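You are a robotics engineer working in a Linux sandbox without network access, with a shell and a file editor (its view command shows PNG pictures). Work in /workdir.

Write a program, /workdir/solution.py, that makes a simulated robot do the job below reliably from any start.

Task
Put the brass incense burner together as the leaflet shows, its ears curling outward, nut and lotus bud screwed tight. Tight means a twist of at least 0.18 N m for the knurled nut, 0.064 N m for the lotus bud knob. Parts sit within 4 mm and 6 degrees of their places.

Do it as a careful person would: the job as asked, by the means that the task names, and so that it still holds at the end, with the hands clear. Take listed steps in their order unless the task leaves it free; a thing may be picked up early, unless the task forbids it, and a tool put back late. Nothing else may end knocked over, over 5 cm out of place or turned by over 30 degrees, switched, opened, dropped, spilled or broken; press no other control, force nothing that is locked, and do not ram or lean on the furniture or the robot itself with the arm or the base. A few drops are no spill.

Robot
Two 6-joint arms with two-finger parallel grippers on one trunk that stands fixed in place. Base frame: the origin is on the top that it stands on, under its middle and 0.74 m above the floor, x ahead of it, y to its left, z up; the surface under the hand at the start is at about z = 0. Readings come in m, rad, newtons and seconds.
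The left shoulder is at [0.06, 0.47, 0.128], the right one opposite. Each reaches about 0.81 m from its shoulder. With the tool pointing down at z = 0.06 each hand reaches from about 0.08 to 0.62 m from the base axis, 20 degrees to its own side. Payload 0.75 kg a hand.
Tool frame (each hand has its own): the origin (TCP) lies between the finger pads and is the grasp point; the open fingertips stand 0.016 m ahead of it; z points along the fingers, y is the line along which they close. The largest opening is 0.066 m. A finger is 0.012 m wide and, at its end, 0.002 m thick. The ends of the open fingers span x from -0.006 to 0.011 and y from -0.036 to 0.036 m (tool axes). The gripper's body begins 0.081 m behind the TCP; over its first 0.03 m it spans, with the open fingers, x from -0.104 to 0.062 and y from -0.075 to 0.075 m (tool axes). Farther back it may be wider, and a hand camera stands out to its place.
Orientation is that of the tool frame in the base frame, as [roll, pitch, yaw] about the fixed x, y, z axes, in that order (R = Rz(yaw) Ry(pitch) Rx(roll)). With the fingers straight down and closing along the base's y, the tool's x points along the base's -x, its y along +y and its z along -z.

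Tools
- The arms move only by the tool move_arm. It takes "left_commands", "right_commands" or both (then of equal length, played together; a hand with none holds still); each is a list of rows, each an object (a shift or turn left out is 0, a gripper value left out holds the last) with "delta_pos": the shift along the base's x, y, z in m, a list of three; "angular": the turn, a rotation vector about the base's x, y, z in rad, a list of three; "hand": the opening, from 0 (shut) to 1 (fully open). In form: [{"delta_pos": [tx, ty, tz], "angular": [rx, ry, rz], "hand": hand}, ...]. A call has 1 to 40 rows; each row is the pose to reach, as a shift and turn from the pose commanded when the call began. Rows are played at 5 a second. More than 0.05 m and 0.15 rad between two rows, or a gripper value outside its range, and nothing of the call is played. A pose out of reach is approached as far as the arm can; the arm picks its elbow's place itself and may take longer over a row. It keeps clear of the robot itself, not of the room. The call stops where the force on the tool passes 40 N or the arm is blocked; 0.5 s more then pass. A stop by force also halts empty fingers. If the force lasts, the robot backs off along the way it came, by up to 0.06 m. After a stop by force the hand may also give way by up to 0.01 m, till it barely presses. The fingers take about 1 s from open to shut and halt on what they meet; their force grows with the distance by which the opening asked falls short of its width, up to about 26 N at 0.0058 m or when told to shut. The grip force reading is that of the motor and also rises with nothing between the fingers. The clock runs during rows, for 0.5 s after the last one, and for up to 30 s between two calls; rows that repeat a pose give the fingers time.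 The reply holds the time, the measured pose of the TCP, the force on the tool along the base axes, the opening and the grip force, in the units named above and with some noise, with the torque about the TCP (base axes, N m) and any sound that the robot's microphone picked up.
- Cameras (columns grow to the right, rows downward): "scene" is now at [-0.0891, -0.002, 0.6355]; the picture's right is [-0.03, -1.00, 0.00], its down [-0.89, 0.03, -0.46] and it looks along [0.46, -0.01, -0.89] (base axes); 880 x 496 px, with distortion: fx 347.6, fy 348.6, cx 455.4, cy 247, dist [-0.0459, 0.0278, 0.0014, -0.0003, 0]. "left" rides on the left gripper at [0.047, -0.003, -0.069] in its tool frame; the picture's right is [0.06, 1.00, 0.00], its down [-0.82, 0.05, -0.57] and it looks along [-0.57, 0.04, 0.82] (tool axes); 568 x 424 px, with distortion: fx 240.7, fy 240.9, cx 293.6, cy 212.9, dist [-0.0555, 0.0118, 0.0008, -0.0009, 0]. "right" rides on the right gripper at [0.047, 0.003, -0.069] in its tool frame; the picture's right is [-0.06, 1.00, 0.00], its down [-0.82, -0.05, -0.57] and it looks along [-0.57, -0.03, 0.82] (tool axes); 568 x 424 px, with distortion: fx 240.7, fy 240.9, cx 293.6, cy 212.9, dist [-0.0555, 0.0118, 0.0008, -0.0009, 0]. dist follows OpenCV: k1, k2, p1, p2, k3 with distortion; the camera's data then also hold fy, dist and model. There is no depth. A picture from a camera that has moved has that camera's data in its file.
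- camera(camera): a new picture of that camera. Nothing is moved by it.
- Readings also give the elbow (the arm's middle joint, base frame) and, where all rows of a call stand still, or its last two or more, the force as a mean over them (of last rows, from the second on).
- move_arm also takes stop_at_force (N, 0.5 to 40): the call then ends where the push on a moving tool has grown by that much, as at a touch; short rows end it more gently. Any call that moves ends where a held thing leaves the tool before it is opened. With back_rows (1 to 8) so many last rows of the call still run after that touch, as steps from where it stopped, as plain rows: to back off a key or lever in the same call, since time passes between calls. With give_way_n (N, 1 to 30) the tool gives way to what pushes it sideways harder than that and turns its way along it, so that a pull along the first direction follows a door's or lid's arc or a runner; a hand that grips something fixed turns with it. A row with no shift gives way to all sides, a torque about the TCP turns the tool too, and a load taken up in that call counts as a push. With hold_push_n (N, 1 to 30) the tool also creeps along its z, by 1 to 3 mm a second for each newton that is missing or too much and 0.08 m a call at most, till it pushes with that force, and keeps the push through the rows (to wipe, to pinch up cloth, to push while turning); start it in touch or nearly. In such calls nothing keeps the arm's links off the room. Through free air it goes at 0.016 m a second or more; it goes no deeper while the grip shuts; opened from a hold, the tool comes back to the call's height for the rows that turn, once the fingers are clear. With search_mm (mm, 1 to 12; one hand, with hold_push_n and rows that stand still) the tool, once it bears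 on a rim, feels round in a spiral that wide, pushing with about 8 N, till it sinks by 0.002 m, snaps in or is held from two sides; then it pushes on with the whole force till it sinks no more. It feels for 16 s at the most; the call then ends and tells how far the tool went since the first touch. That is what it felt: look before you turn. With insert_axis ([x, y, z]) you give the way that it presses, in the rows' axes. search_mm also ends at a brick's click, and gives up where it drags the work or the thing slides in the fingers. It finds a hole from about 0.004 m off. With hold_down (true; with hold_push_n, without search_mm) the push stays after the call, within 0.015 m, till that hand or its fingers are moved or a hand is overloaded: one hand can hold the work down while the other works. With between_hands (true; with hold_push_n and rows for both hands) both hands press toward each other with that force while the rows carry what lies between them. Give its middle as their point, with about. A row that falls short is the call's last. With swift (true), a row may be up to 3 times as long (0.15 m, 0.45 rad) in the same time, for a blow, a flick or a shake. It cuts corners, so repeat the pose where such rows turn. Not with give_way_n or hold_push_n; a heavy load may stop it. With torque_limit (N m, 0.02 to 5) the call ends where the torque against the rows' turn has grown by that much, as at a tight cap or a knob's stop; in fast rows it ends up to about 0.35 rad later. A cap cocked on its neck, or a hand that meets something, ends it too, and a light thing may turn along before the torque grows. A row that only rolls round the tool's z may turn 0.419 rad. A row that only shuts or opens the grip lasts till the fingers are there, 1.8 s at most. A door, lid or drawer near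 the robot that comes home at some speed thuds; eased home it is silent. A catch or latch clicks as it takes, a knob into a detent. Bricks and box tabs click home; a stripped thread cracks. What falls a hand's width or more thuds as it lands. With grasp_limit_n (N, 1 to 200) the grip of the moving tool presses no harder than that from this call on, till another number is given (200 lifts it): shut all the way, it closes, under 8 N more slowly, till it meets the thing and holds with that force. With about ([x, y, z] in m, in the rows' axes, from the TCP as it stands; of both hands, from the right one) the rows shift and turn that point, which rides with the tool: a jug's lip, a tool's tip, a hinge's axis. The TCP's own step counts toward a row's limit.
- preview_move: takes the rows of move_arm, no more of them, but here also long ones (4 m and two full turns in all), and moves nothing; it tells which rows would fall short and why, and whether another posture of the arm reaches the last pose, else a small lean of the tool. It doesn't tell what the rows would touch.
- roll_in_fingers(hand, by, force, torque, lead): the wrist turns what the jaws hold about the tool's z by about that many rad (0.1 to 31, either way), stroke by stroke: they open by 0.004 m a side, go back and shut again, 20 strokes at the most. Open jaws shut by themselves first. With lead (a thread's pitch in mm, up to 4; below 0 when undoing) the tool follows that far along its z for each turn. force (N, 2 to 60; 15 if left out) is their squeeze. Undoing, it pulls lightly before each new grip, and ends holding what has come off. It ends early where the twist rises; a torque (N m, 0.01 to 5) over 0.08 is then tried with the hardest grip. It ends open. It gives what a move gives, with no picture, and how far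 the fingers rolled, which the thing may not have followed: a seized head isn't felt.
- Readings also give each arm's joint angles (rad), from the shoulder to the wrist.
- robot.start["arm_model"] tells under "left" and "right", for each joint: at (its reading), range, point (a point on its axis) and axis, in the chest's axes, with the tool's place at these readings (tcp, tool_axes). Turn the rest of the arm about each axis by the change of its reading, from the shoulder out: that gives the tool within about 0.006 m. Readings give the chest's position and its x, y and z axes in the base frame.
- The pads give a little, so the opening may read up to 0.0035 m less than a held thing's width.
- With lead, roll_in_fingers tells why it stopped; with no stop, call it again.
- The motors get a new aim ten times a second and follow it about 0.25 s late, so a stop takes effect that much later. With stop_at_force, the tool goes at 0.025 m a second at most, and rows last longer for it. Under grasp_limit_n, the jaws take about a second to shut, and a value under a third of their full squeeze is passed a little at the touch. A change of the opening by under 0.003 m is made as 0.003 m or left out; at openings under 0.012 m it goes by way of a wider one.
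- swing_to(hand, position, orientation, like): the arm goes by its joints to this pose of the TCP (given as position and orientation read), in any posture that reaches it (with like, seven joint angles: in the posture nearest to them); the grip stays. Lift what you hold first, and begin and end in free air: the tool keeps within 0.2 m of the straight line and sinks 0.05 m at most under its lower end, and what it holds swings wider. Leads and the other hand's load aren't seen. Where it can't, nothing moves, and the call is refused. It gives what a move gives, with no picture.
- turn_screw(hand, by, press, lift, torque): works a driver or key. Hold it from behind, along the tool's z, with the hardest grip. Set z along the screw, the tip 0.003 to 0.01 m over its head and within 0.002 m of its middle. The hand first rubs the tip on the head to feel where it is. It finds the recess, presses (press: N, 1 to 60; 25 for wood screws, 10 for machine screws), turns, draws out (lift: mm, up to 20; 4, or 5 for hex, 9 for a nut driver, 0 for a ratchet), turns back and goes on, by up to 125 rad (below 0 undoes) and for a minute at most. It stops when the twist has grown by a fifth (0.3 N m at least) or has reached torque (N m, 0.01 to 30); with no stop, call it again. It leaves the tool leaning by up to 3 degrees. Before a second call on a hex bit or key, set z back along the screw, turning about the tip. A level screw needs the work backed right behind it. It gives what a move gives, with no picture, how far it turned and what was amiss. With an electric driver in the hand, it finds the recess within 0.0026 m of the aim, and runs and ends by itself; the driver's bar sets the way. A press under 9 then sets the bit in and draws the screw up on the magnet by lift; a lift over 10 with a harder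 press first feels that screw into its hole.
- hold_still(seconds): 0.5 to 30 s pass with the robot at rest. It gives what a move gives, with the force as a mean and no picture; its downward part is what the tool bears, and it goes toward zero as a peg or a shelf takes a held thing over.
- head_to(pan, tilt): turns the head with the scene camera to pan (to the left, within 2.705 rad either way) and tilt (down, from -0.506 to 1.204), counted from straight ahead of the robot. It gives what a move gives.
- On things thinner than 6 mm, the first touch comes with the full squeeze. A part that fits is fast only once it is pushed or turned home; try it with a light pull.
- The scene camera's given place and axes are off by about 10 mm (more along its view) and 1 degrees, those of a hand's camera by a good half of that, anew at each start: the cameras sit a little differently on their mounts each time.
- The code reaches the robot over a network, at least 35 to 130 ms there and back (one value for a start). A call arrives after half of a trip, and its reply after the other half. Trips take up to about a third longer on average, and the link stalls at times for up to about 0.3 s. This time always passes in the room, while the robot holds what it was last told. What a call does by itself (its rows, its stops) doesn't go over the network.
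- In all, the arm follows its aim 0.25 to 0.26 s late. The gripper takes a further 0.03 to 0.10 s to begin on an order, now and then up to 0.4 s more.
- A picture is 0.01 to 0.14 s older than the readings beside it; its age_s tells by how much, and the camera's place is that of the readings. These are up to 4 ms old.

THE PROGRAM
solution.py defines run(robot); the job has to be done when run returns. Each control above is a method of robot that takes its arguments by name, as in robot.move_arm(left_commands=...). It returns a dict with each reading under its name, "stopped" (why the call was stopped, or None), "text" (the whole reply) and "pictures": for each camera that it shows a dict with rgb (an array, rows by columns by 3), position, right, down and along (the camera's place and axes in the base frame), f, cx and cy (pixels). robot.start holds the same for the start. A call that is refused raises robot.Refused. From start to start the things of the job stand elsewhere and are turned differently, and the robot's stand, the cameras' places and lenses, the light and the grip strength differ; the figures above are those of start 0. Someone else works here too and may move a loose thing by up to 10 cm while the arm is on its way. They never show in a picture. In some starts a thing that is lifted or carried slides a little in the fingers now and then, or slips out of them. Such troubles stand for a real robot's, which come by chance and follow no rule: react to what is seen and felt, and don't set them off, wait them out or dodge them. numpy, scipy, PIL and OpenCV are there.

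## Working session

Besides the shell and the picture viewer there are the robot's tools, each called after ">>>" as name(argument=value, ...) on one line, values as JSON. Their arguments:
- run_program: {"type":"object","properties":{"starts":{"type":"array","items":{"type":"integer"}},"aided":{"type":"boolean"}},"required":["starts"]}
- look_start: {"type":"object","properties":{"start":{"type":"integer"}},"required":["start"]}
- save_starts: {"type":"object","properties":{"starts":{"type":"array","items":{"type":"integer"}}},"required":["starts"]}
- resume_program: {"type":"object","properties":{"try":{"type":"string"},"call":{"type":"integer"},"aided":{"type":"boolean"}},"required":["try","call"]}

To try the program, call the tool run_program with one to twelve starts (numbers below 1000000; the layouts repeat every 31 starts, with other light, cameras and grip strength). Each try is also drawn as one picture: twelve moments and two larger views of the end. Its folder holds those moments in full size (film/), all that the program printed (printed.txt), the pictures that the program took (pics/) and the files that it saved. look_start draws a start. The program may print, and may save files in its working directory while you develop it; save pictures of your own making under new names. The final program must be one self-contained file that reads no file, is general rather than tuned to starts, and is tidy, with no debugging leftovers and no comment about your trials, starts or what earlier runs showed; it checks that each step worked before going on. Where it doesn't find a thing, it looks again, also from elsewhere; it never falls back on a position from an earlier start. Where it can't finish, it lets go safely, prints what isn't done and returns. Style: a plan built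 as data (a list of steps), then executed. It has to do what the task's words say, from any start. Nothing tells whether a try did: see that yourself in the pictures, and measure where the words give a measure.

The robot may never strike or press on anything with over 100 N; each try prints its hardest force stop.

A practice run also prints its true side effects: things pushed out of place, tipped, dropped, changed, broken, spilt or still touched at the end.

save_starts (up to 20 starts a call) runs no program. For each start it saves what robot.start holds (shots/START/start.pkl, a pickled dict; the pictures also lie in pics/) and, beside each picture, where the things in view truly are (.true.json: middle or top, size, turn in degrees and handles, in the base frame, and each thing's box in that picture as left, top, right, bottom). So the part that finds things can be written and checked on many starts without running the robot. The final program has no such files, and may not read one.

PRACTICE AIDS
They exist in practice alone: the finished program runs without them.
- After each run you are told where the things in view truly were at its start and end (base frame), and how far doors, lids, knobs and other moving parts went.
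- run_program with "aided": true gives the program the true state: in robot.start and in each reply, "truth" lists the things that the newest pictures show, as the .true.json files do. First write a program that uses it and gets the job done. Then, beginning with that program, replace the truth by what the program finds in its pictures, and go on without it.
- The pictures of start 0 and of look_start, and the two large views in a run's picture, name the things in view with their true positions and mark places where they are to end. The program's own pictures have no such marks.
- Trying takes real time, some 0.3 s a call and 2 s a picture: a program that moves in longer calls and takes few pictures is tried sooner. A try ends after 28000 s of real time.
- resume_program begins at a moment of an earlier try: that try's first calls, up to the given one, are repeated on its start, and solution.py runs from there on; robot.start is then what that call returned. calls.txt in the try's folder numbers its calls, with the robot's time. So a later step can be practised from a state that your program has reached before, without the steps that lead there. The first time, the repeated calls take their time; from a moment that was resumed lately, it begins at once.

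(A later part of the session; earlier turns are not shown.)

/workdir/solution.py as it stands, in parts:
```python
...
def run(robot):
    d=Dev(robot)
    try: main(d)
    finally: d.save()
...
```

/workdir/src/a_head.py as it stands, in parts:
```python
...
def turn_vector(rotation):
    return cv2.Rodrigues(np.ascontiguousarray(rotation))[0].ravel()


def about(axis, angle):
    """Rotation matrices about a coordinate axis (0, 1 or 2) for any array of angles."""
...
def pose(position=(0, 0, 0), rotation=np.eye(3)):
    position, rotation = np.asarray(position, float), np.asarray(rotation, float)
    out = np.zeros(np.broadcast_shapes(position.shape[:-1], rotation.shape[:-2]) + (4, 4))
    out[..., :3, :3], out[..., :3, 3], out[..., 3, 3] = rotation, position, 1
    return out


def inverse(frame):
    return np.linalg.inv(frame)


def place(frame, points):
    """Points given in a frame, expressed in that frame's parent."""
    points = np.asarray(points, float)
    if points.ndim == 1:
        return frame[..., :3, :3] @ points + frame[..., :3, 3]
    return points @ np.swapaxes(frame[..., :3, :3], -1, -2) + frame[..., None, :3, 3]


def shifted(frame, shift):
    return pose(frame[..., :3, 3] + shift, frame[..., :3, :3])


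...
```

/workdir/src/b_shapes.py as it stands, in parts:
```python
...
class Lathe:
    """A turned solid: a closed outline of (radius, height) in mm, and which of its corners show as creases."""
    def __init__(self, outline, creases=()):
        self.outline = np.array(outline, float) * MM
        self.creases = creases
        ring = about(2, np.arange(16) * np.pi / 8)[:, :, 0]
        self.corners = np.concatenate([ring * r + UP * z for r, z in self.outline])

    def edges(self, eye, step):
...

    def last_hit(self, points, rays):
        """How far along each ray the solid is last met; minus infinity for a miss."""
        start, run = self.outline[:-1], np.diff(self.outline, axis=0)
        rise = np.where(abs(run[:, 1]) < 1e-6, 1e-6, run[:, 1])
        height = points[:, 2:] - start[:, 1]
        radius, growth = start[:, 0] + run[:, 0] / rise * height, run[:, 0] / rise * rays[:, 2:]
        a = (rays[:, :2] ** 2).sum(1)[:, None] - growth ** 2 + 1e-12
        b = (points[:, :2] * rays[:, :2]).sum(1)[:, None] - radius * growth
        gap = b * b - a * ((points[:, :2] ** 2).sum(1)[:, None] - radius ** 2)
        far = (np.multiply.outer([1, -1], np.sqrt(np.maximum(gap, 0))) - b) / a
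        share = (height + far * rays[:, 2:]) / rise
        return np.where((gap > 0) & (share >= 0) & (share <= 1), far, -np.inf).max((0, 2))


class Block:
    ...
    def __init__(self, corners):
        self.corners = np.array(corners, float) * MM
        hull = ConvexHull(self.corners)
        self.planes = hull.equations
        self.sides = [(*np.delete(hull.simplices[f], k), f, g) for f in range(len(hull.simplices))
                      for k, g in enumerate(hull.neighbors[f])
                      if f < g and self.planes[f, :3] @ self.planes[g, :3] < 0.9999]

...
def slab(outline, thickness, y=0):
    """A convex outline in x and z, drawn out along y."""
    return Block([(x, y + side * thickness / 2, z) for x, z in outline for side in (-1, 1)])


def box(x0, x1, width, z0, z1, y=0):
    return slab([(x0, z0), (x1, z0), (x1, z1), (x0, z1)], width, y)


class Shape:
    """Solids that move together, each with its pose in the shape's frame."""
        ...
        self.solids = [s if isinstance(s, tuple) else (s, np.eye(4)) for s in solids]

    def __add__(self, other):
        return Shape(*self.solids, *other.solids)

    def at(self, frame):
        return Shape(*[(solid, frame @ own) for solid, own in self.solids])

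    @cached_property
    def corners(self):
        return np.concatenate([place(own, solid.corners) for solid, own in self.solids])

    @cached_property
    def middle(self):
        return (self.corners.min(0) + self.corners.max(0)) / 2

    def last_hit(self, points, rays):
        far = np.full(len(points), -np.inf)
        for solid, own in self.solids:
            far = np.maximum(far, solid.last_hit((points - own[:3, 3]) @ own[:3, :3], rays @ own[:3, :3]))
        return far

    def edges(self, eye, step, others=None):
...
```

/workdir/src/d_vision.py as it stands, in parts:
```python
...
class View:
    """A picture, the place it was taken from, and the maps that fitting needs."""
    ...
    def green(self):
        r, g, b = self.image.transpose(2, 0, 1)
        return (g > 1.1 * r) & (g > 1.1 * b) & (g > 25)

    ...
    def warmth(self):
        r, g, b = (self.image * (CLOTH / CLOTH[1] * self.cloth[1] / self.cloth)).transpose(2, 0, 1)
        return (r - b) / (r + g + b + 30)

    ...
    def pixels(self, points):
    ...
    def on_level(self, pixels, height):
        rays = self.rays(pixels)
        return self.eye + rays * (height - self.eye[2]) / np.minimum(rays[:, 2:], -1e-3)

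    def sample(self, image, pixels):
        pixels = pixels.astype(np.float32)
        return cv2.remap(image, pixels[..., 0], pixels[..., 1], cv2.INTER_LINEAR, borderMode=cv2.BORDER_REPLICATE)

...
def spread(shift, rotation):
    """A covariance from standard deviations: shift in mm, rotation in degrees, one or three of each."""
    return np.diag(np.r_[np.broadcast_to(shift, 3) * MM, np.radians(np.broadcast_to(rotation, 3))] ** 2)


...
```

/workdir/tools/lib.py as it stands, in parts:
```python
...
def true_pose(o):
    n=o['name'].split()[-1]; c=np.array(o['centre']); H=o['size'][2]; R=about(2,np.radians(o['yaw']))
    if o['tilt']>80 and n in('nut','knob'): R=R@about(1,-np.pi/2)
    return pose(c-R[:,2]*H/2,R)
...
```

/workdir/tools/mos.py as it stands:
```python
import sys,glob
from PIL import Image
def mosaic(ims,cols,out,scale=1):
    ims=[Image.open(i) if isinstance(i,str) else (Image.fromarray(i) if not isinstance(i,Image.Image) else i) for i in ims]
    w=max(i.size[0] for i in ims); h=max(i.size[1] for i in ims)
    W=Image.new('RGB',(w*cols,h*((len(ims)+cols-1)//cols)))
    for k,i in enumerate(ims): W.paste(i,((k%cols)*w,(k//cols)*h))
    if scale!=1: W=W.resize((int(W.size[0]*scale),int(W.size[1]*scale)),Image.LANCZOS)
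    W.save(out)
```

View /workdir/view/a.png

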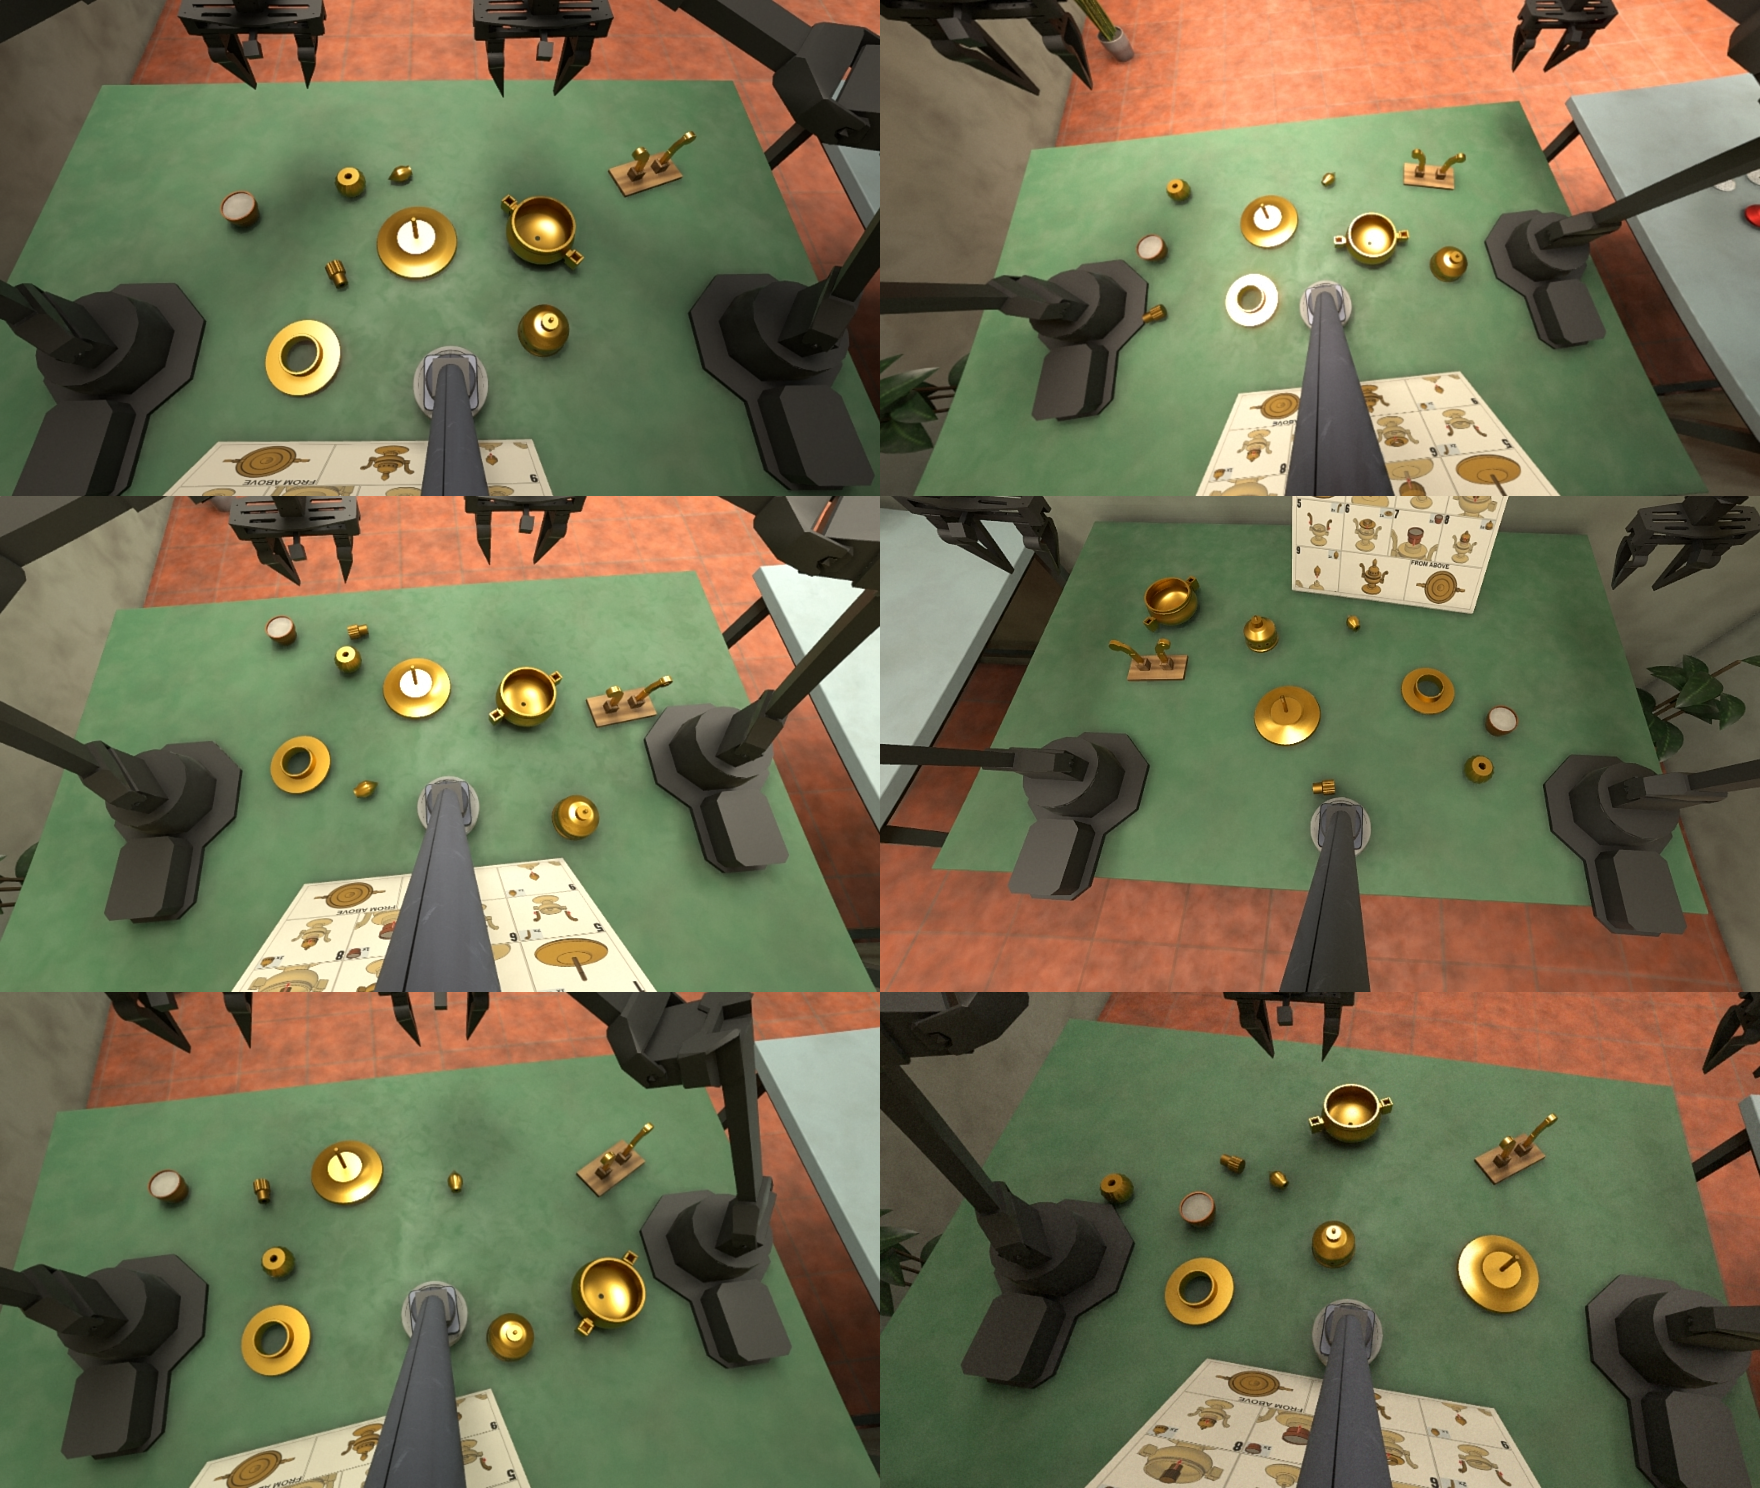

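```bash
cd /workdir; python - <<'E'
s=open('src/b_shapes.py').read()
s=s.replace('''        ring = about(2, np.arange(16) * np.pi / 8)[:, :, 0]
        self.corners = np.concatenate([ring * r + UP * z for r, z in self.outline])
''','''        ring = about(2, np.arange(24) * np.pi / 12)[:, :, 0]
        rings = np.array([ring * r + UP * z for r, z in self.outline])
        self.corners = rings.reshape(-1, 3)
        self.hulls = np.concatenate([rings[:-1], rings[1:]], 1)
''')
s=s.replace('''        hull = ConvexHull(self.corners)
''','''        self.hulls = self.corners[None]
        hull = ConvexHull(self.corners)
''')
s=s.replace('''    def last_hit(self, points, rays):
        far = np.full''','''    @cached_property
    def hulls(self):
        """Sets of points whose convex hulls together cover the shape."""
        return [hull for solid, own in self.solids for hull in place(own, solid.hulls)]

    def last_hit(self, points, rays):
        far = np.full''')
open('src/b_shapes.py','w').write(s)
E
cat > src/c_parts.py <<'E'

# ---------------------------------------------------------------- the burner's parts

HALF_TURN = pose(rotation=about(2, np.pi))
SOCKET_RADIUS, SOCKET_TOP = 70.4, 39.6

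FOOT = Shape(Lathe([(0, 0), (66, 0), (66, 8.5), (31, 22), (4, 22), (4, 78), (3.2, 80), (0, 80)], (2, 3, 4, 6)))
STEM = Shape(Lathe([(6.7, 0), (18.3, 0), (25.2, 14), (25.2, 22), (18.3, 36), (6.7, 36), (6.7, 0)], (0, 1, 4, 5)))
SOCKET = Shape(box(60.9, 63.6, 16.8, 15.7, SOCKET_TOP), box(77.2, 79.9, 16.8, 15.7, SOCKET_TOP),
               box(60.9, 79.9, 2.7, 15.7, SOCKET_TOP, 7.05), box(60.9, 79.9, 2.7, 15.7, SOCKET_TOP, -7.05),
               box(50, 60.9, 11, 25, 34.4))
BOWL = Shape(Lathe([(4.5, 0), (20, 0), (34.7, 4), (49.3, 12), (54.1, 20), (56, 26.4), (53, 37), (49.3, 44), (48.4, 48),
                    (50, 49), (50, 56), (46.2, 56), (46.2, 30), (40, 16), (24, 3), (4.5, 3), (4.5, 0)],
                   (9, 10, 11, 15))) + SOCKET + SOCKET.at(HALF_TURN)
NUT = Shape(Lathe([(4.5, 10), (4.5, 0), (9.7, 0), (9.7, 18.8), (13.3, 18.8), (13.3, 39), (0, 39)], (1, 2, 3, 4, 5)))
EAR = Shape(box(-5, 5, 7.6, 0, 22.4), slab([(-6.5, 22.4), (6.5, 22.4), (10.1, 49.7), (-3.1, 49.7)], 7.6),
            slab([(-3.1, 49.7), (10.1, 49.7), (18.9, 65.6), (13.7, 80), (1.2, 66.8)], 7.6),
            slab([(23.2 + 10.8 * np.cos(a), 74.4 + 10.8 * np.sin(a)) for a in np.arange(20) * np.pi / 10], 10))
NECK = Shape(Lathe([(24.6, 6.4), (41, 6.4), (41, 0), (44, 0), (44, 6.4), (54, 6.4), (54, 10.5), (28.5, 10.5),
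                    (28.5, 28), (25.9, 28), (24.6, 25.6), (24.6, 6.4)], range(10)))
CUP = Shape(Lathe([(0, 0), (20.4, 0), (22.9, 3.7), (22.9, 22), (27.5, 22), (27.5, 36), (25.4, 36), (25.4, 31), (0, 31)],
                  (4, 5, 6)))
LID = Shape(Lathe([(0, 0), (36, 0), (36, 3), (32.7, 6), (32.7, 33.8), (22.5, 43.4), (11, 47.7), (11, 61.6), (3, 61.6),
                   (3, 71), (1.5, 73), (0, 73)], (6, 7, 8)))
BUD = Shape(Lathe([(3.3, 8), (3.3, 0), (9.2, 0), (9.2, 5.6), (13.5, 15), (12.5, 25.5), (5.1, 35), (0, 42)], (1, 2)))
HOLDER = Shape(box(15.1, 35.3, 18.4, 8, 28.2))
STAND = Shape(box(-60, 60, 60, 0, 8)) + HOLDER + HOLDER.at(HALF_TURN)
IN_STAND = [side @ pose([25.2 * MM, 0, 8 * MM]) for side in (np.eye(4), HALF_TURN)]


def lying(radius, middle):
    """A turned part on its side, its base toward +x."""
    return pose([middle * MM, 0, radius * MM], about(1, -np.pi / 2))

E
cat > src/e_survey.py <<'E'

# ---------------------------------------------------------------- finding things on the table

def largest_pieces(mask, least):
    count, labels, stats, _ = cv2.connectedComponentsWithStats(mask.astype(np.uint8))
    return [labels == k for k in 1 + np.argsort(-stats[1:, cv2.CC_STAT_AREA]) if stats[k, cv2.CC_STAT_AREA] >= least]


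def pixels_of(mask):
    return np.argwhere(mask)[:, ::-1]


def hull_mask(mask):
    return cv2.fillConvexPoly(np.zeros(mask.shape, np.uint8), cv2.convexHull(pixels_of(mask).astype(np.int32)), 1) > 0


def grown(mask, pixels):
    disc = cv2.getStructuringElement(cv2.MORPH_ELLIPSE, (2 * abs(pixels) + 1,) * 2)
    return (cv2.dilate if pixels > 0 else cv2.erode)(mask.astype(np.uint8), disc) > 0


class Survey:
    """What one picture shows on the table: the leaflet, and the patches that may be parts."""

    def __init__(self, view):
        self.view = view
        cloth = largest_pieces(grown(view.green, -2), 0.02 * view.green.size)
        table = hull_mask(np.any(cloth, 0)) if cloth else np.zeros_like(view.green)
        r, g, b = view.image.transpose(2, 0, 1)
        self.pale = (g > 1.15 * view.cloth[1]) & ~view.green & (view.warmth < 0.16) & (r > b)
        self.paper = np.zeros_like(table)
        for piece in largest_pieces(grown(grown(self.pale, 2), -3), 300):
            ground = view.on_level(pixels_of(piece)[::7], 0)
            if (piece & table).any() and np.ptp(ground, axis=0).max() > 0.17:
                self.paper |= piece
        if self.paper.any():
            self.paper = grown(hull_mask(self.paper), 1)
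        warm = (view.material > 0.5) & grown(table, 6) & ~grown(self.paper, 2) & (view.open > 0)
        self.mask = np.zeros(warm.shape, np.uint8)
        outlines, _ = cv2.findContours(grown(grown(warm, 1), -1).astype(np.uint8), cv2.RETR_EXTERNAL, cv2.CHAIN_APPROX_NONE)
        self.patches = []
        for outline in outlines:
            patch = cv2.drawContours(np.zeros_like(self.mask), [outline], 0, 1, -1) > 0
            where = view.on_level(pixels_of(patch).mean(0), 0.02)[0]
            area = patch.sum() * (np.linalg.norm(where - view.eye) / view.focal[0]) ** 2
            if 1.5e-4 < area < 0.06 and (patch & grown(table, -3)).sum() > 0.5 * patch.sum():
                self.mask[patch] = 1
                self.patches.append((where, area, np.array(cv2.boundingRect(outline))))

    def leaflet(self):
        """The two ends of the leaflet's lower front edge, or None."""
        if not self.paper.any():
            return None
        outline = cv2.findContours(self.paper.astype(np.uint8), cv2.RETR_EXTERNAL, cv2.CHAIN_APPROX_NONE)[0][0][:, 0]
        ground = self.view.on_level(outline, 0)[:, :2]
        ground = ground[np.linalg.norm(ground, axis=1) < 1.0]
        ways = about(2, np.radians(np.arange(360)))[:, :2, 0]
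        depth = ground @ ways.T
        on_edge = depth < depth.min(0) + 8 * MM
        length = [np.ptp(ground[on_edge[:, k]] @ [-y, x]) for k, (x, y) in enumerate(ways)]
        best = np.argmax(np.minimum(length, 0.5) * (depth.min(0) > 0.03) * on_edge.sum(0))
        across = np.array([-ways[best, 1], ways[best, 0]])
        along = ground[on_edge[:, best]] @ across
        return [ways[best] * depth[:, best].min() + across * end for end in (along.min(), along.max())]

    def silhouette(self, shape, frame):
        """The shape's image as a small mask, and that mask's corner in the picture."""
        hulls = [self.view.pixels(place(frame, hull)) for hull in shape.hulls]
        corner = np.floor(np.concatenate(hulls).min(0)).astype(int) - 6
        size = np.minimum(np.concatenate(hulls).max(0).astype(int) + 7 - corner, 600)
        mask = np.zeros(size[::-1], np.uint8)
        for hull in hulls:
            cv2.fillConvexPoly(mask, cv2.convexHull(np.round(4 * (hull - corner)).astype(np.int32)), 255, cv2.LINE_AA, 2)
        return mask > 200, corner

    def match(self, shape, frame, patch):
        """Slides the shape's silhouette over a patch: how well it can cover it (1 at best), and in which pose."""
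        inside, corner = self.silhouette(shape, frame)
        if not 0.1 * patch[2:].prod() < inside.size or inside.sum() > 3 * patch[2:].prod():
            return 0, frame
        ring = grown(inside, max(2, min(int(np.sqrt(inside.sum()) / 10), 5))) & ~inside
        kernel = (inside / inside.sum() - 0.5 * ring / ring.sum()).astype(np.float32)
        size = np.array(inside.shape[::-1])
        low = patch[:2] + np.minimum(patch[2:] - size, 0) - 8
        span = np.maximum(patch[2:], size) - np.minimum(patch[2:] - size, 0) + 16
        area = cv2.warpAffine(self.mask, np.float32([[1, 0, -low[0]], [0, 1, -low[1]]]), tuple(span))
        _, score, _, at = cv2.minMaxLoc(cv2.matchTemplate(area.astype(np.float32), kernel, cv2.TM_CCORR))
        middle = place(frame, shape.middle)
        moved = self.view.on_level(self.view.pixels(middle) + low + at - corner, middle[2])[0]
        return score, shifted(frame, moved - middle)

    def candidates(self, shape, rest, yaws, near=None, within=np.inf):
        """The best (score, pose) of a shape on each patch."""
        found = []
        for where, _, patch in self.patches:
            if near is None or np.linalg.norm((where - near)[:2]) < within:
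                frames = pose([*where[:2], 0], about(2, yaws)) @ rest
                score, frame = max((self.match(shape, frame, patch) for frame in frames), key=lambda m: m[0])
                if score > 0.4:
                    found.append(self.match(shape, frame, patch))
        return found

    def explain(self, shape, frame):
        """Takes the shape's pixels out of the patches."""
        inside, corner = self.silhouette(shape, frame)
        x, y = np.clip(pixels_of(grown(inside, 1)) + corner, 0, self.view.size - 1).T
        self.mask[y, x] = 0

E
cat > /tmp/a.py <<'E'
exec(open('/workdir/tools/lib.py').read())
I=np.eye(4)
K={'foot':(FOOT,I,[0]),'bowl':(BOWL,I,np.arange(18)*np.pi/18),'stand':(STAND+EAR.at(IN_STAND[0])+EAR.at(IN_STAND[1]),I,np.arange(18)*np.pi/18),'neck':(NECK,I,[0]),'lid':(LID,I,[0]),'cup':(CUP,I,[0]),'stem':(STEM,I,[0]),'nut':(NUT,lying(13.3,19.5),np.arange(16)*np.pi/8),'knob':(BUD,lying(13.3,21),np.arange(16)*np.pi/8)}
ims=[]
for s in range(int(sys.argv[1]),31,2):
    t0=time.time()
    T={o['name'].split()[-1]:o for o in json.load(open(f'/workdir/shots/{s}/pics/000_scene.true.json'))['things']}
    st=pickle.load(open(f'shots/{s}/start.pkl','rb')); v=View(st['pictures']['scene']); S=Survey(v)
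    out=''
    for n,(sh,rest,yaws) in K.items():
        C=sorted(S.candidates(sh,rest,np.array(yaws)),key=lambda c:-c[0]); c=np.array(T[n]['centre'][:2])
        d=[np.linalg.norm(place(f,sh.middle)[:2]-c) for _,f in C]
        good=[(sc,e) for (sc,f),e in zip(C,d) if e<.035]; bad=[sc for (sc,f),e in zip(C,d) if e>=.035]
        out+=f' {n[:4]} '+('%2d/%2d(%2d)'%(good[0][0]*100,100*max(bad+[0]),good[0][1]*1e3) if good else '--/%2d    '%(100*max(bad+[0])))
    L=S.leaflet()
    print('%2d'%s,len(S.patches),out,np.round(L,2).tolist() if L else None,'%.1f'%(time.time()-t0))
    im=v.rgb.copy(); im[S.mask>0]=(255,0,255); im[S.paper]=im[S.paper]//2; ims.append(im)
mosaic(ims,4,f'view/s{sys.argv[1]}.png',.5)
E
export OMP_NUM_THREADS=1; python /tmp/a.py 1 > /tmp/o1 2>&1 & python /tmp/a.py 0; wait; cat /tmp/o1
```

```text
 0 9  foot 90/73(12) bowl 84/81(11) stan 77/70(19) neck 92/78( 6) lid 85/73(15) cup --/70     stem 81/69( 3) nut 72/72(13) knob 73/79(11) [[0.47, -0.37], [0.5, 0.04]] 0.8
 2 11  foot 89/75(15) bowl 89/82(11) stan 79/69(12) neck 96/76(11) lid 84/67(13) cup 67/69(12) stem 80/88(13) nut 73/75(11) knob 54/80(16) [[-0.12, 0.18], [-0.14, -0.25]] 0.9
 4 9  foot 91/73( 4) bowl 85/80( 6) stan 80/70(11) neck 92/81( 6) lid 86/72(10) cup --/69     stem 86/71( 4) nut 68/70( 6) knob 78/81( 6) [[0.46, -0.13], [0.43, 0.28]] 0.8
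 6 12  foot 97/76(17) bowl 91/76(13) stan 84/69(17) neck 97/78(29) lid 91/72(16) cup 59/69(22) stem 87/70(18) nut 81/73(27) knob 82/79(23) [[0.5, -0.22], [0.56, 0.13]] 1.0
 8 11  foot 92/73( 5) bowl 88/79( 1) stan 79/67( 1) neck 95/82( 4) lid 88/70( 4) cup 56/69( 3) stem 85/74( 3) nut 81/75( 3) knob 78/78( 8) [[0.54, -0.4], [0.51, -0.07]] 0.9
10 9  foot 93/78(14) bowl 88/80( 8) stan 81/71( 4) neck 95/76(21) lid 91/72(10) cup --/68     stem 85/71(20) nut 76/72(17) knob 82/80(19) [[0.44, -0.23], [0.47, 0.19]] 0.8
12 12  foot 91/75(19) bowl 86/81(18) stan --/68     neck 94/77(18) lid 89/68(18) cup --/69     stem 77/65(25) nut 68/72(25) knob 74/81(20) [[-0.16, 0.28], [-0.14, 0.02]] 1.1
14 13  foot 98/79( 3) bowl 92/76( 8) stan 51/72(11) neck 96/75( 2) lid 94/67( 8) cup --/66     stem 88/65( 6) nut 80/72( 4) knob 83/79( 6) [[-0.11, 0.29], [-0.1, 0.05]] 1.2
16 10  foot 97/81(15) bowl 93/79(22) stan 53/69(32) neck 96/74(14) lid 94/67(21) cup --/68     stem 90/65(12) nut 80/72(11) knob 85/81(12) [[-0.11, 0.26], [-0.1, -0.19]] 0.9
18 9  foot 91/70(10) bowl 85/81(11) stan 76/70( 6) neck 91/86(14) lid 85/73( 9) cup --/70     stem 83/68(13) nut 73/74( 9) knob 70/80(11) [[0.51, -0.05], [0.48, 0.37]] 0.8
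20 10  foot 98/77(17) bowl 92/75(18) stan 84/68(29) neck 97/75(15) lid 93/69(21) cup --/68     stem 89/69(22) nut 79/70(21) knob 83/81(21) [[0.41, -0.09], [0.53, 0.33]] 0.8
22 9  foot 95/82(25) bowl 92/79(30) stan 78/71(27) neck 97/75(24) lid 91/74(31) cup 49/70(20) stem 87/69(20) nut 76/77(23) knob 78/83(29) [[0.57, -0.25], [0.59, 0.17]] 0.8
24 9  foot 92/80(22) bowl 90/81(29) stan 80/71(22) neck 95/76(20) lid 87/70(24) cup 50/70(20) stem 81/71(27) nut 73/77(21) knob 72/78(23) [[0.57, -0.23], [0.5, 0.2]] 0.8
26 12  foot --/98     bowl 93/77(34) stan --/70     neck 95/76(32) lid --/93     cup --/69     stem --/90     nut --/84     knob --/83     [[-0.07, 0.26], [-0.03, -0.18]] 1.1
28 11  foot 93/74(10) bowl 89/80( 7) stan 79/70( 5) neck 95/81(14) lid 88/74( 8) cup 84/70(13) stem 86/80(16) nut 80/73(11) knob 77/76(16) [[0.55, 0.12], [0.96, 0.25]] 1.0
30 10  foot 96/80(11) bowl 92/80(26) stan 50/68(19) neck 91/74(17) lid 95/67(16) cup --/68     stem 91/65(31) nut 81/72(25) knob 82/81(23) [[-0.05, 0.22], [-0.06, -0.23]] 0.9
 1 11  foot 94/78( 8) bowl 89/78( 7) stan 83/70( 7) neck 97/76(10) lid 90/68( 6) cup --/72     stem 86/71( 7) nut 77/72( 8) knob 81/81( 1) [[-0.07, 0.33], [-0.08, 0.04]] 1.1
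 3 9  foot 95/77( 8) bowl 93/80(13) stan 82/69(15) neck 96/78( 6) lid 92/73(16) cup 63/70( 6) stem 86/84( 6) nut 82/73( 7) knob 82/80( 5) [[0.5, -0.36], [0.51, 0.07]] 0.8
 5 10  foot 97/82(18) bowl 95/77(25) stan 90/69(29) neck 97/74(13) lid 93/70(26) cup --/70     stem 89/66(20) nut 82/70(16) knob 81/80(20) [[0.55, -0.21], [0.56, 0.2]] 0.9
 7 9  foot 94/75(10) bowl 89/81( 7) stan 74/70(11) neck 97/79(13) lid 87/72(11) cup --/69     stem 83/71( 8) nut 73/71( 6) knob 71/78(15) [[0.55, -0.14], [0.52, 0.2]] 0.8
 9 9  foot 92/75(27) bowl 90/82(20) stan 72/70(19) neck 93/77(27) lid 90/69(19) cup 74/68(31) stem 85/85(26) nut 75/71(28) knob 79/80(24) [[-0.07, 0.24], [-0.07, -0.19]] 0.9
11 9  foot 96/80(18) bowl 92/82(31) stan 84/64(17) neck 96/73(12) lid 93/72(18) cup --/70     stem 91/66(11) nut 84/73( 4) knob 89/80( 5) [[0.54, -0.29], [0.59, 0.14]] 0.8
13 9  foot 93/72(32) bowl 87/82(29) stan 84/68(29) neck --/92     lid 91/73(33) cup --/69     stem 85/68(34) nut 75/70(34) knob 79/80(31) [[0.54, -0.33], [0.44, 0.07]] 0.8
15 10  foot 93/78(18) bowl 88/81(21) stan 82/69(18) neck 95/74(19) lid 90/70(18) cup --/68     stem 84/70(17) nut 79/72(16) knob 73/79(15) [[0.52, -0.28], [0.57, 0.14]] 0.9
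17 10  foot 86/70( 9) bowl 80/83(16) stan 77/69(18) neck 88/84( 8) lid 82/72( 9) cup --/69     stem 75/70(15) nut 70/72(17) knob 72/81(17) [[0.52, -0.21], [0.54, 0.2]] 0.9
19 11  foot 95/82(14) bowl 94/78(15) stan 86/71(22) neck 94/75(13) lid 94/73(23) cup 64/71(14) stem 86/83(17) nut 77/74(11) knob 79/79(16) [[0.55, 0.04], [0.55, 0.28]] 1.0
21 9  foot 93/74(17) bowl 86/78(23) stan 44/69(28) neck 97/77(15) lid 89/69(19) cup --/69     stem 82/67(20) nut 71/71(16) knob 76/82(11) [[-0.1, 0.21], [-0.11, -0.21]] 0.8
23 11  foot 91/71(16) bowl 83/83(23) stan --/68     neck 92/82(17) lid 84/69(23) cup 51/69(14) stem 83/68(16) nut 68/77(11) knob 71/79(19) [[-0.14, 0.36], [-0.11, 0.1]] 1.1
25 11  foot 97/80( 9) bowl 93/76(15) stan 88/69(19) neck 96/75(10) lid 93/72(17) cup --/72     stem 89/66( 7) nut 83/72( 8) knob 83/81( 7) [[0.5, -0.29], [0.51, 0.14]] 1.0
27 9  foot 95/75(10) bowl 90/79(10) stan 83/71(13) neck 98/77(16) lid 91/72(13) cup --/69     stem 87/70(10) nut 73/72( 8) knob 77/79(15) [[0.55, -0.19], [0.56, 0.24]] 0.8
29 9  foot 96/79( 6) bowl 91/78( 8) stan 79/71( 8) neck 94/75( 8) lid 89/71( 8) cup --/70     stem 80/68( 4) nut 77/74( 7) knob 71/80( 6) [[0.54, -0.26], [0.5, 0.16]] 0.8
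```

```bash
cd /workdir; cat > /tmp/a.py <<'E'
exec(open('/workdir/tools/lib.py').read())
SH={'foot':FOOT,'bowl':BOWL,'stand':STAND,'neck':NECK,'lid':LID,'cup':CUP,'stem':STEM,'ear':EAR}
ims=[];cal={}
for s in range(31):
    T=json.load(open(f'/workdir/shots/{s}/pics/000_scene.true.json'))['things']
    st=pickle.load(open(f'shots/{s}/start.pkl','rb')); v=View(st['pictures']['scene'])
    A=Shape()
    for o in T:
        n=o['name'].split()[-1]
        if n in('foot','bowl','stand','neck','lid','stem'): A=A+SH[n].at(true_pose(o))
    f=Fit(v,A,np.eye(4),spread(14,1)).run(24)
    old=v.frame; v.frame=inverse(f.frame)@v.frame; cal[s]=v.frame; D=inverse(old)@v.frame
    print(s,'%.2f'%f.quality,D[:3,3]*1e3,np.degrees(turn_vector(D[:3,:3])))
    if s in(0,1,15,30):
        for y0 in(.47,0,-.47):
            g=np.arange(-150,150,.7)*MM; X,Y=np.meshgrid(.06*(y0!=0)-g,y0-g,indexing='ij')
            im=v.sample(v.rgb,v.pixels(np.stack([X,Y,0*X+.006],-1))); im=(255*(im/255.)**.6).astype(np.uint8)
            for k in(-100,-50,0,50,100):
                u=int((k+150)/.7); im[u,::4]=(255,255,0); im[::4,u]=(255,255,0)
            ims.append(im)
pickle.dump(cal,open('view/scene_cal.pkl','wb'))
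mosaic(ims,3,'view/a.png')
E
python /tmp/a.py
```

```text
0 0.49 [ -2.84  -0.09 -19.63] [-0.67 -0.15 -0.71]
1 0.46 [-1.75 -3.09  7.2 ] [ 0.21  0.53 -0.14]
2 0.48 [-3.16  9.28 -5.35] [-0.08  0.21  0.1 ]
3 0.46 [ 4.53  3.63 12.68] [ 0.01  0.22 -0.35]
4 0.51 [-2.18  5.14 -0.92] [1.02 0.19 0.57]
5 0.46 [ 7.91  1.49 19.72] [0.31 0.85 0.  ]
6 0.49 [1.33 6.06 8.46] [ 0.16 -1.46 -0.48]
7 0.43 [6.1  1.87 5.56] [-0.36 -0.44  0.39]
8 0.46 [ 2.65 -0.66 -0.21] [ 0.11 -0.37 -0.07]
9 0.47 [  2.96  19.32 -12.54] [-0.07 -0.74 -0.83]
10 0.43 [ 7.18 -7.66 10.4 ] [ 0.4  -0.39 -1.11]
11 0.44 [ 1.6   0.91 20.95] [-0.66  0.24 -0.76]
12 0.45 [-8.73  4.46 -2.65] [ 0.78 -0.89 -0.49]
13 0.49 [ 14.21   1.63 -12.02] [-0.9   1.14  0.01]
14 0.46 [2.   6.66 9.49] [ 0.42 -0.53 -0.46]
15 0.48 [  6.44   6.12 -10.68] [-0.81 -0.66 -0.06]
16 0.49 [-2.07  3.82 23.91] [ 0.78 -1.33  0.23]
17 0.48 [ -1.6   -4.43 -36.28] [-0.73 -0.02 -0.2 ]
18 0.49 [ 4.65  5.02 -9.5 ] [ 0.12  0.42 -0.12]
19 0.46 [-7.35 -1.48 20.48] [ 0.81  1.12 -0.45]
20 0.48 [10.67 10.38 13.41] [-0.04  0.33  0.41]
21 0.48 [ 3.75 -3.94 -3.87] [ 0.5   0.89 -0.61]
22 0.47 [3.18 9.11 8.1 ] [-0.71  0.59  0.39]
23 0.44 [  8.45   3.16 -19.63] [-0.72  0.24  0.01]
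24 0.49 [-13.71   5.53   0.22] [-0.52 -0.35 -0.51]
25 0.51 [-2.59 11.15 11.5 ] [ 0.19  0.59 -0.43]
26 0.45 [-4.22 14.94  0.75] [-1.6  -0.3   0.32]
27 0.50 [7.16 4.78 7.29] [-0.25 -0.72 -0.66]
28 0.49 [2.84 2.11 5.37] [ 0.61 -0.78 -0.72]
29 0.46 [-6.9   4.79 11.45] [ 0.25  0.2  -0.5 ]
30 0.40 [ 2.34  7.76 19.87] [-0.43  0.39 -0.22]
```

View /workdir/view/a.png

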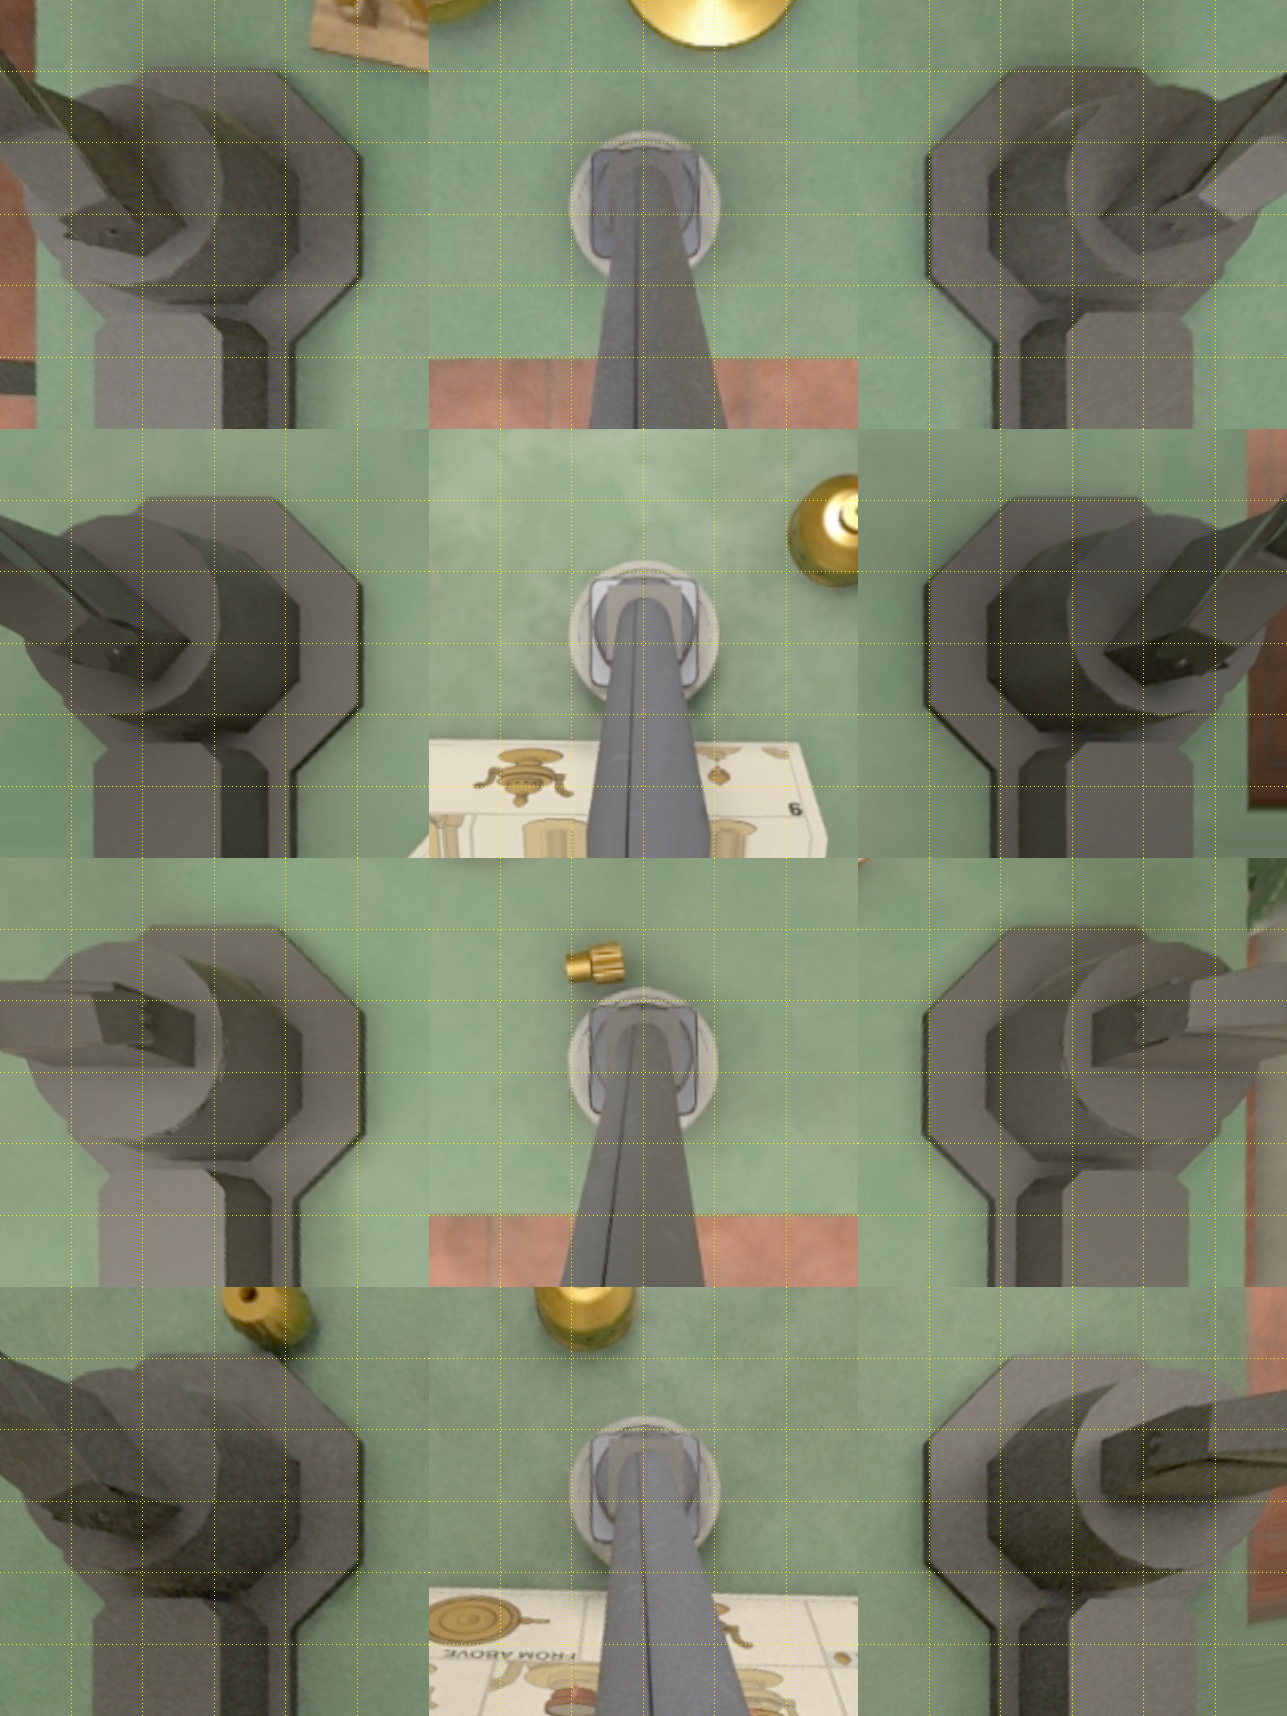

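View /workdir/view/s0.png

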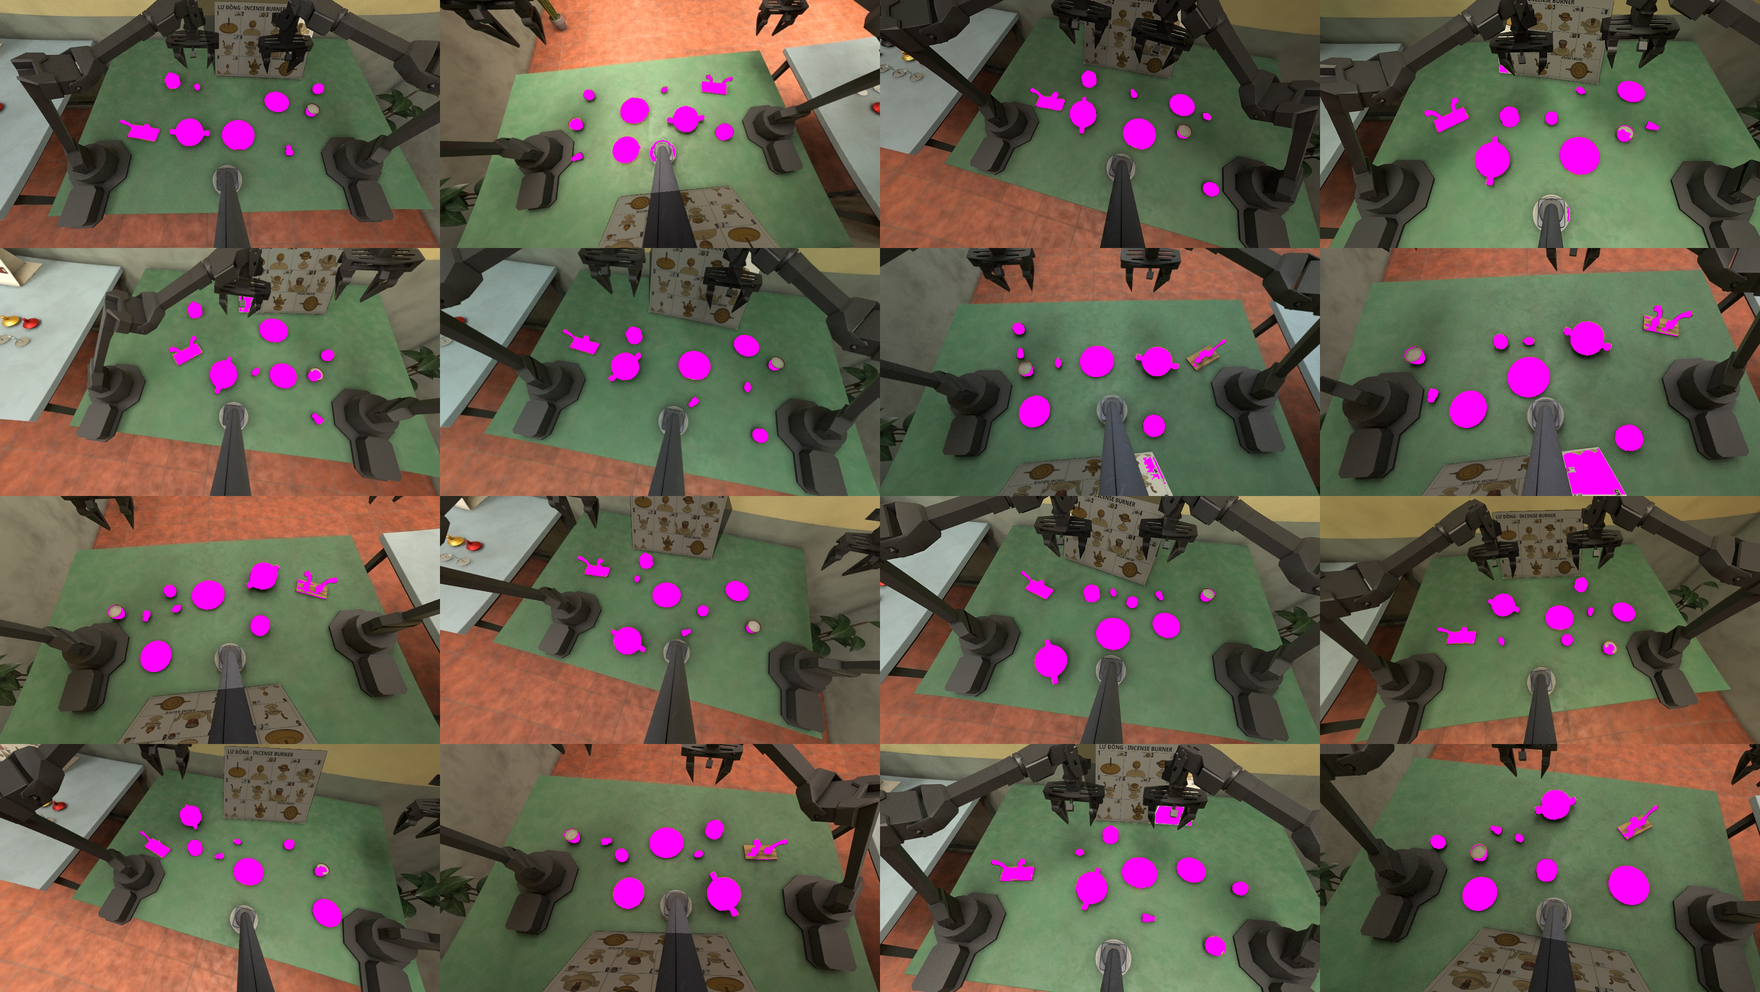

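```bash
cd /workdir; cat > /tmp/a.py <<'E'
exec(open('/workdir/tools/lib.py').read())
cal=pickle.load(open('view/scene_cal.pkl','rb'))
for s in range(0,31,2):
    T={o['name'].split()[-1]:o for o in json.load(open(f'/workdir/shots/{s}/pics/000_scene.true.json'))['things']}
    st=pickle.load(open(f'shots/{s}/start.pkl','rb')); v=View(st['pictures']['scene'],cal[s])
    def at(p): u=v.pixels(p).round().astype(int); return v.image[u[1],u[0]].round().astype(int).tolist(),round(float(v.warmth[u[1],u[0]]),2)
    print(s,v.cloth.round(),'ash',*at(place(true_pose(T['cup']),[0,0,.031])),'wood',*at(place(true_pose(T['stand']),[-.05,.02,.008])),'mast',*at([.0,.043,.06]),'plate',*at([.06,.38,.006]),'paper',np.percentile(v.image[...,1],99.5).round())
E
python /tmp/a.py
```

```text
0 [ 81. 105.  74.] ash [155, 147, 126] 0.07 wood [98, 68, 29] 0.31 mast [142, 138, 128] 0.03 plate [51, 48, 42] 0.06 paper 210.0
2 [120. 148. 104.] ash [223, 202, 172] 0.06 wood [200, 145, 86] 0.23 mast [220, 205, 182] 0.04 plate [96, 88, 77] 0.05 paper 253.0
4 [70. 89. 63.] ash [132, 121, 103] 0.07 wood [76, 48, 6] 0.43 mast [132, 127, 116] 0.04 plate [51, 47, 41] 0.05 paper 156.0
6 [ 92. 121.  83.] ash [194, 183, 154] 0.07 wood [107, 79, 43] 0.25 mast [197, 193, 172] 0.04 plate [73, 69, 61] 0.05 paper 223.0
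8 [ 98. 126.  88.] ash [203, 188, 164] 0.06 wood [154, 113, 67] 0.24 mast [156, 152, 139] 0.03 plate [63, 59, 52] 0.06 paper 254.0
10 [ 79. 108.  78.] ash [144, 142, 122] 0.07 wood [100, 72, 32] 0.32 mast [142, 147, 136] 0.04 plate [53, 54, 48] 0.05 paper 195.0
12 [ 79. 105.  80.] ash [141, 137, 122] 0.08 wood [128, 103, 73] 0.2 mast [131, 134, 129] 0.04 plate [54, 55, 53] 0.04 paper 192.0
14 [ 90. 113.  83.] ash [148, 138, 118] 0.07 wood [146, 109, 72] 0.21 mast [149, 144, 132] 0.04 plate [59, 57, 52] 0.04 paper 205.0
16 [ 95. 115.  80.] ash [181, 164, 136] 0.06 wood [160, 117, 73] 0.21 mast [142, 132, 117] 0.03 plate [64, 58, 51] 0.05 paper 214.0
18 [ 87. 110.  77.] ash [181, 166, 144] 0.06 wood [78, 52, 7] 0.42 mast [153, 147, 134] 0.03 plate [61, 56, 49] 0.05 paper 207.0
20 [ 85. 111.  79.] ash [162, 151, 128] 0.08 wood [142, 105, 64] 0.24 mast [147, 144, 134] 0.03 plate [58, 56, 50] 0.05 paper 225.0
22 [ 89. 111.  73.] ash [195, 177, 143] 0.06 wood [95, 59, 7] 0.45 mast [156, 148, 126] 0.03 plate [58, 52, 43] 0.06 paper 192.0
24 [ 95. 121.  84.] ash [196, 180, 155] 0.07 wood [124, 89, 52] 0.24 mast [183, 173, 157] 0.04 plate [74, 68, 60] 0.05 paper 203.0
26 [ 86. 101.  71.] ash [170, 151, 125] 0.06 wood [143, 101, 64] 0.2 mast [137, 125, 109] 0.04 plate [61, 54, 46] 0.05 paper 221.0
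28 [103. 131.  94.] ash [219, 205, 180] 0.06 wood [98, 67, 13] 0.4 mast [187, 182, 167] 0.04 plate [78, 73, 66] 0.05 paper 239.0
30 [ 85. 105.  74.] ash [153, 139, 116] 0.07 wood [141, 103, 66] 0.21 mast [129, 121, 105] 0.05 plate [48, 44, 40] 0.04 paper 196.0
```

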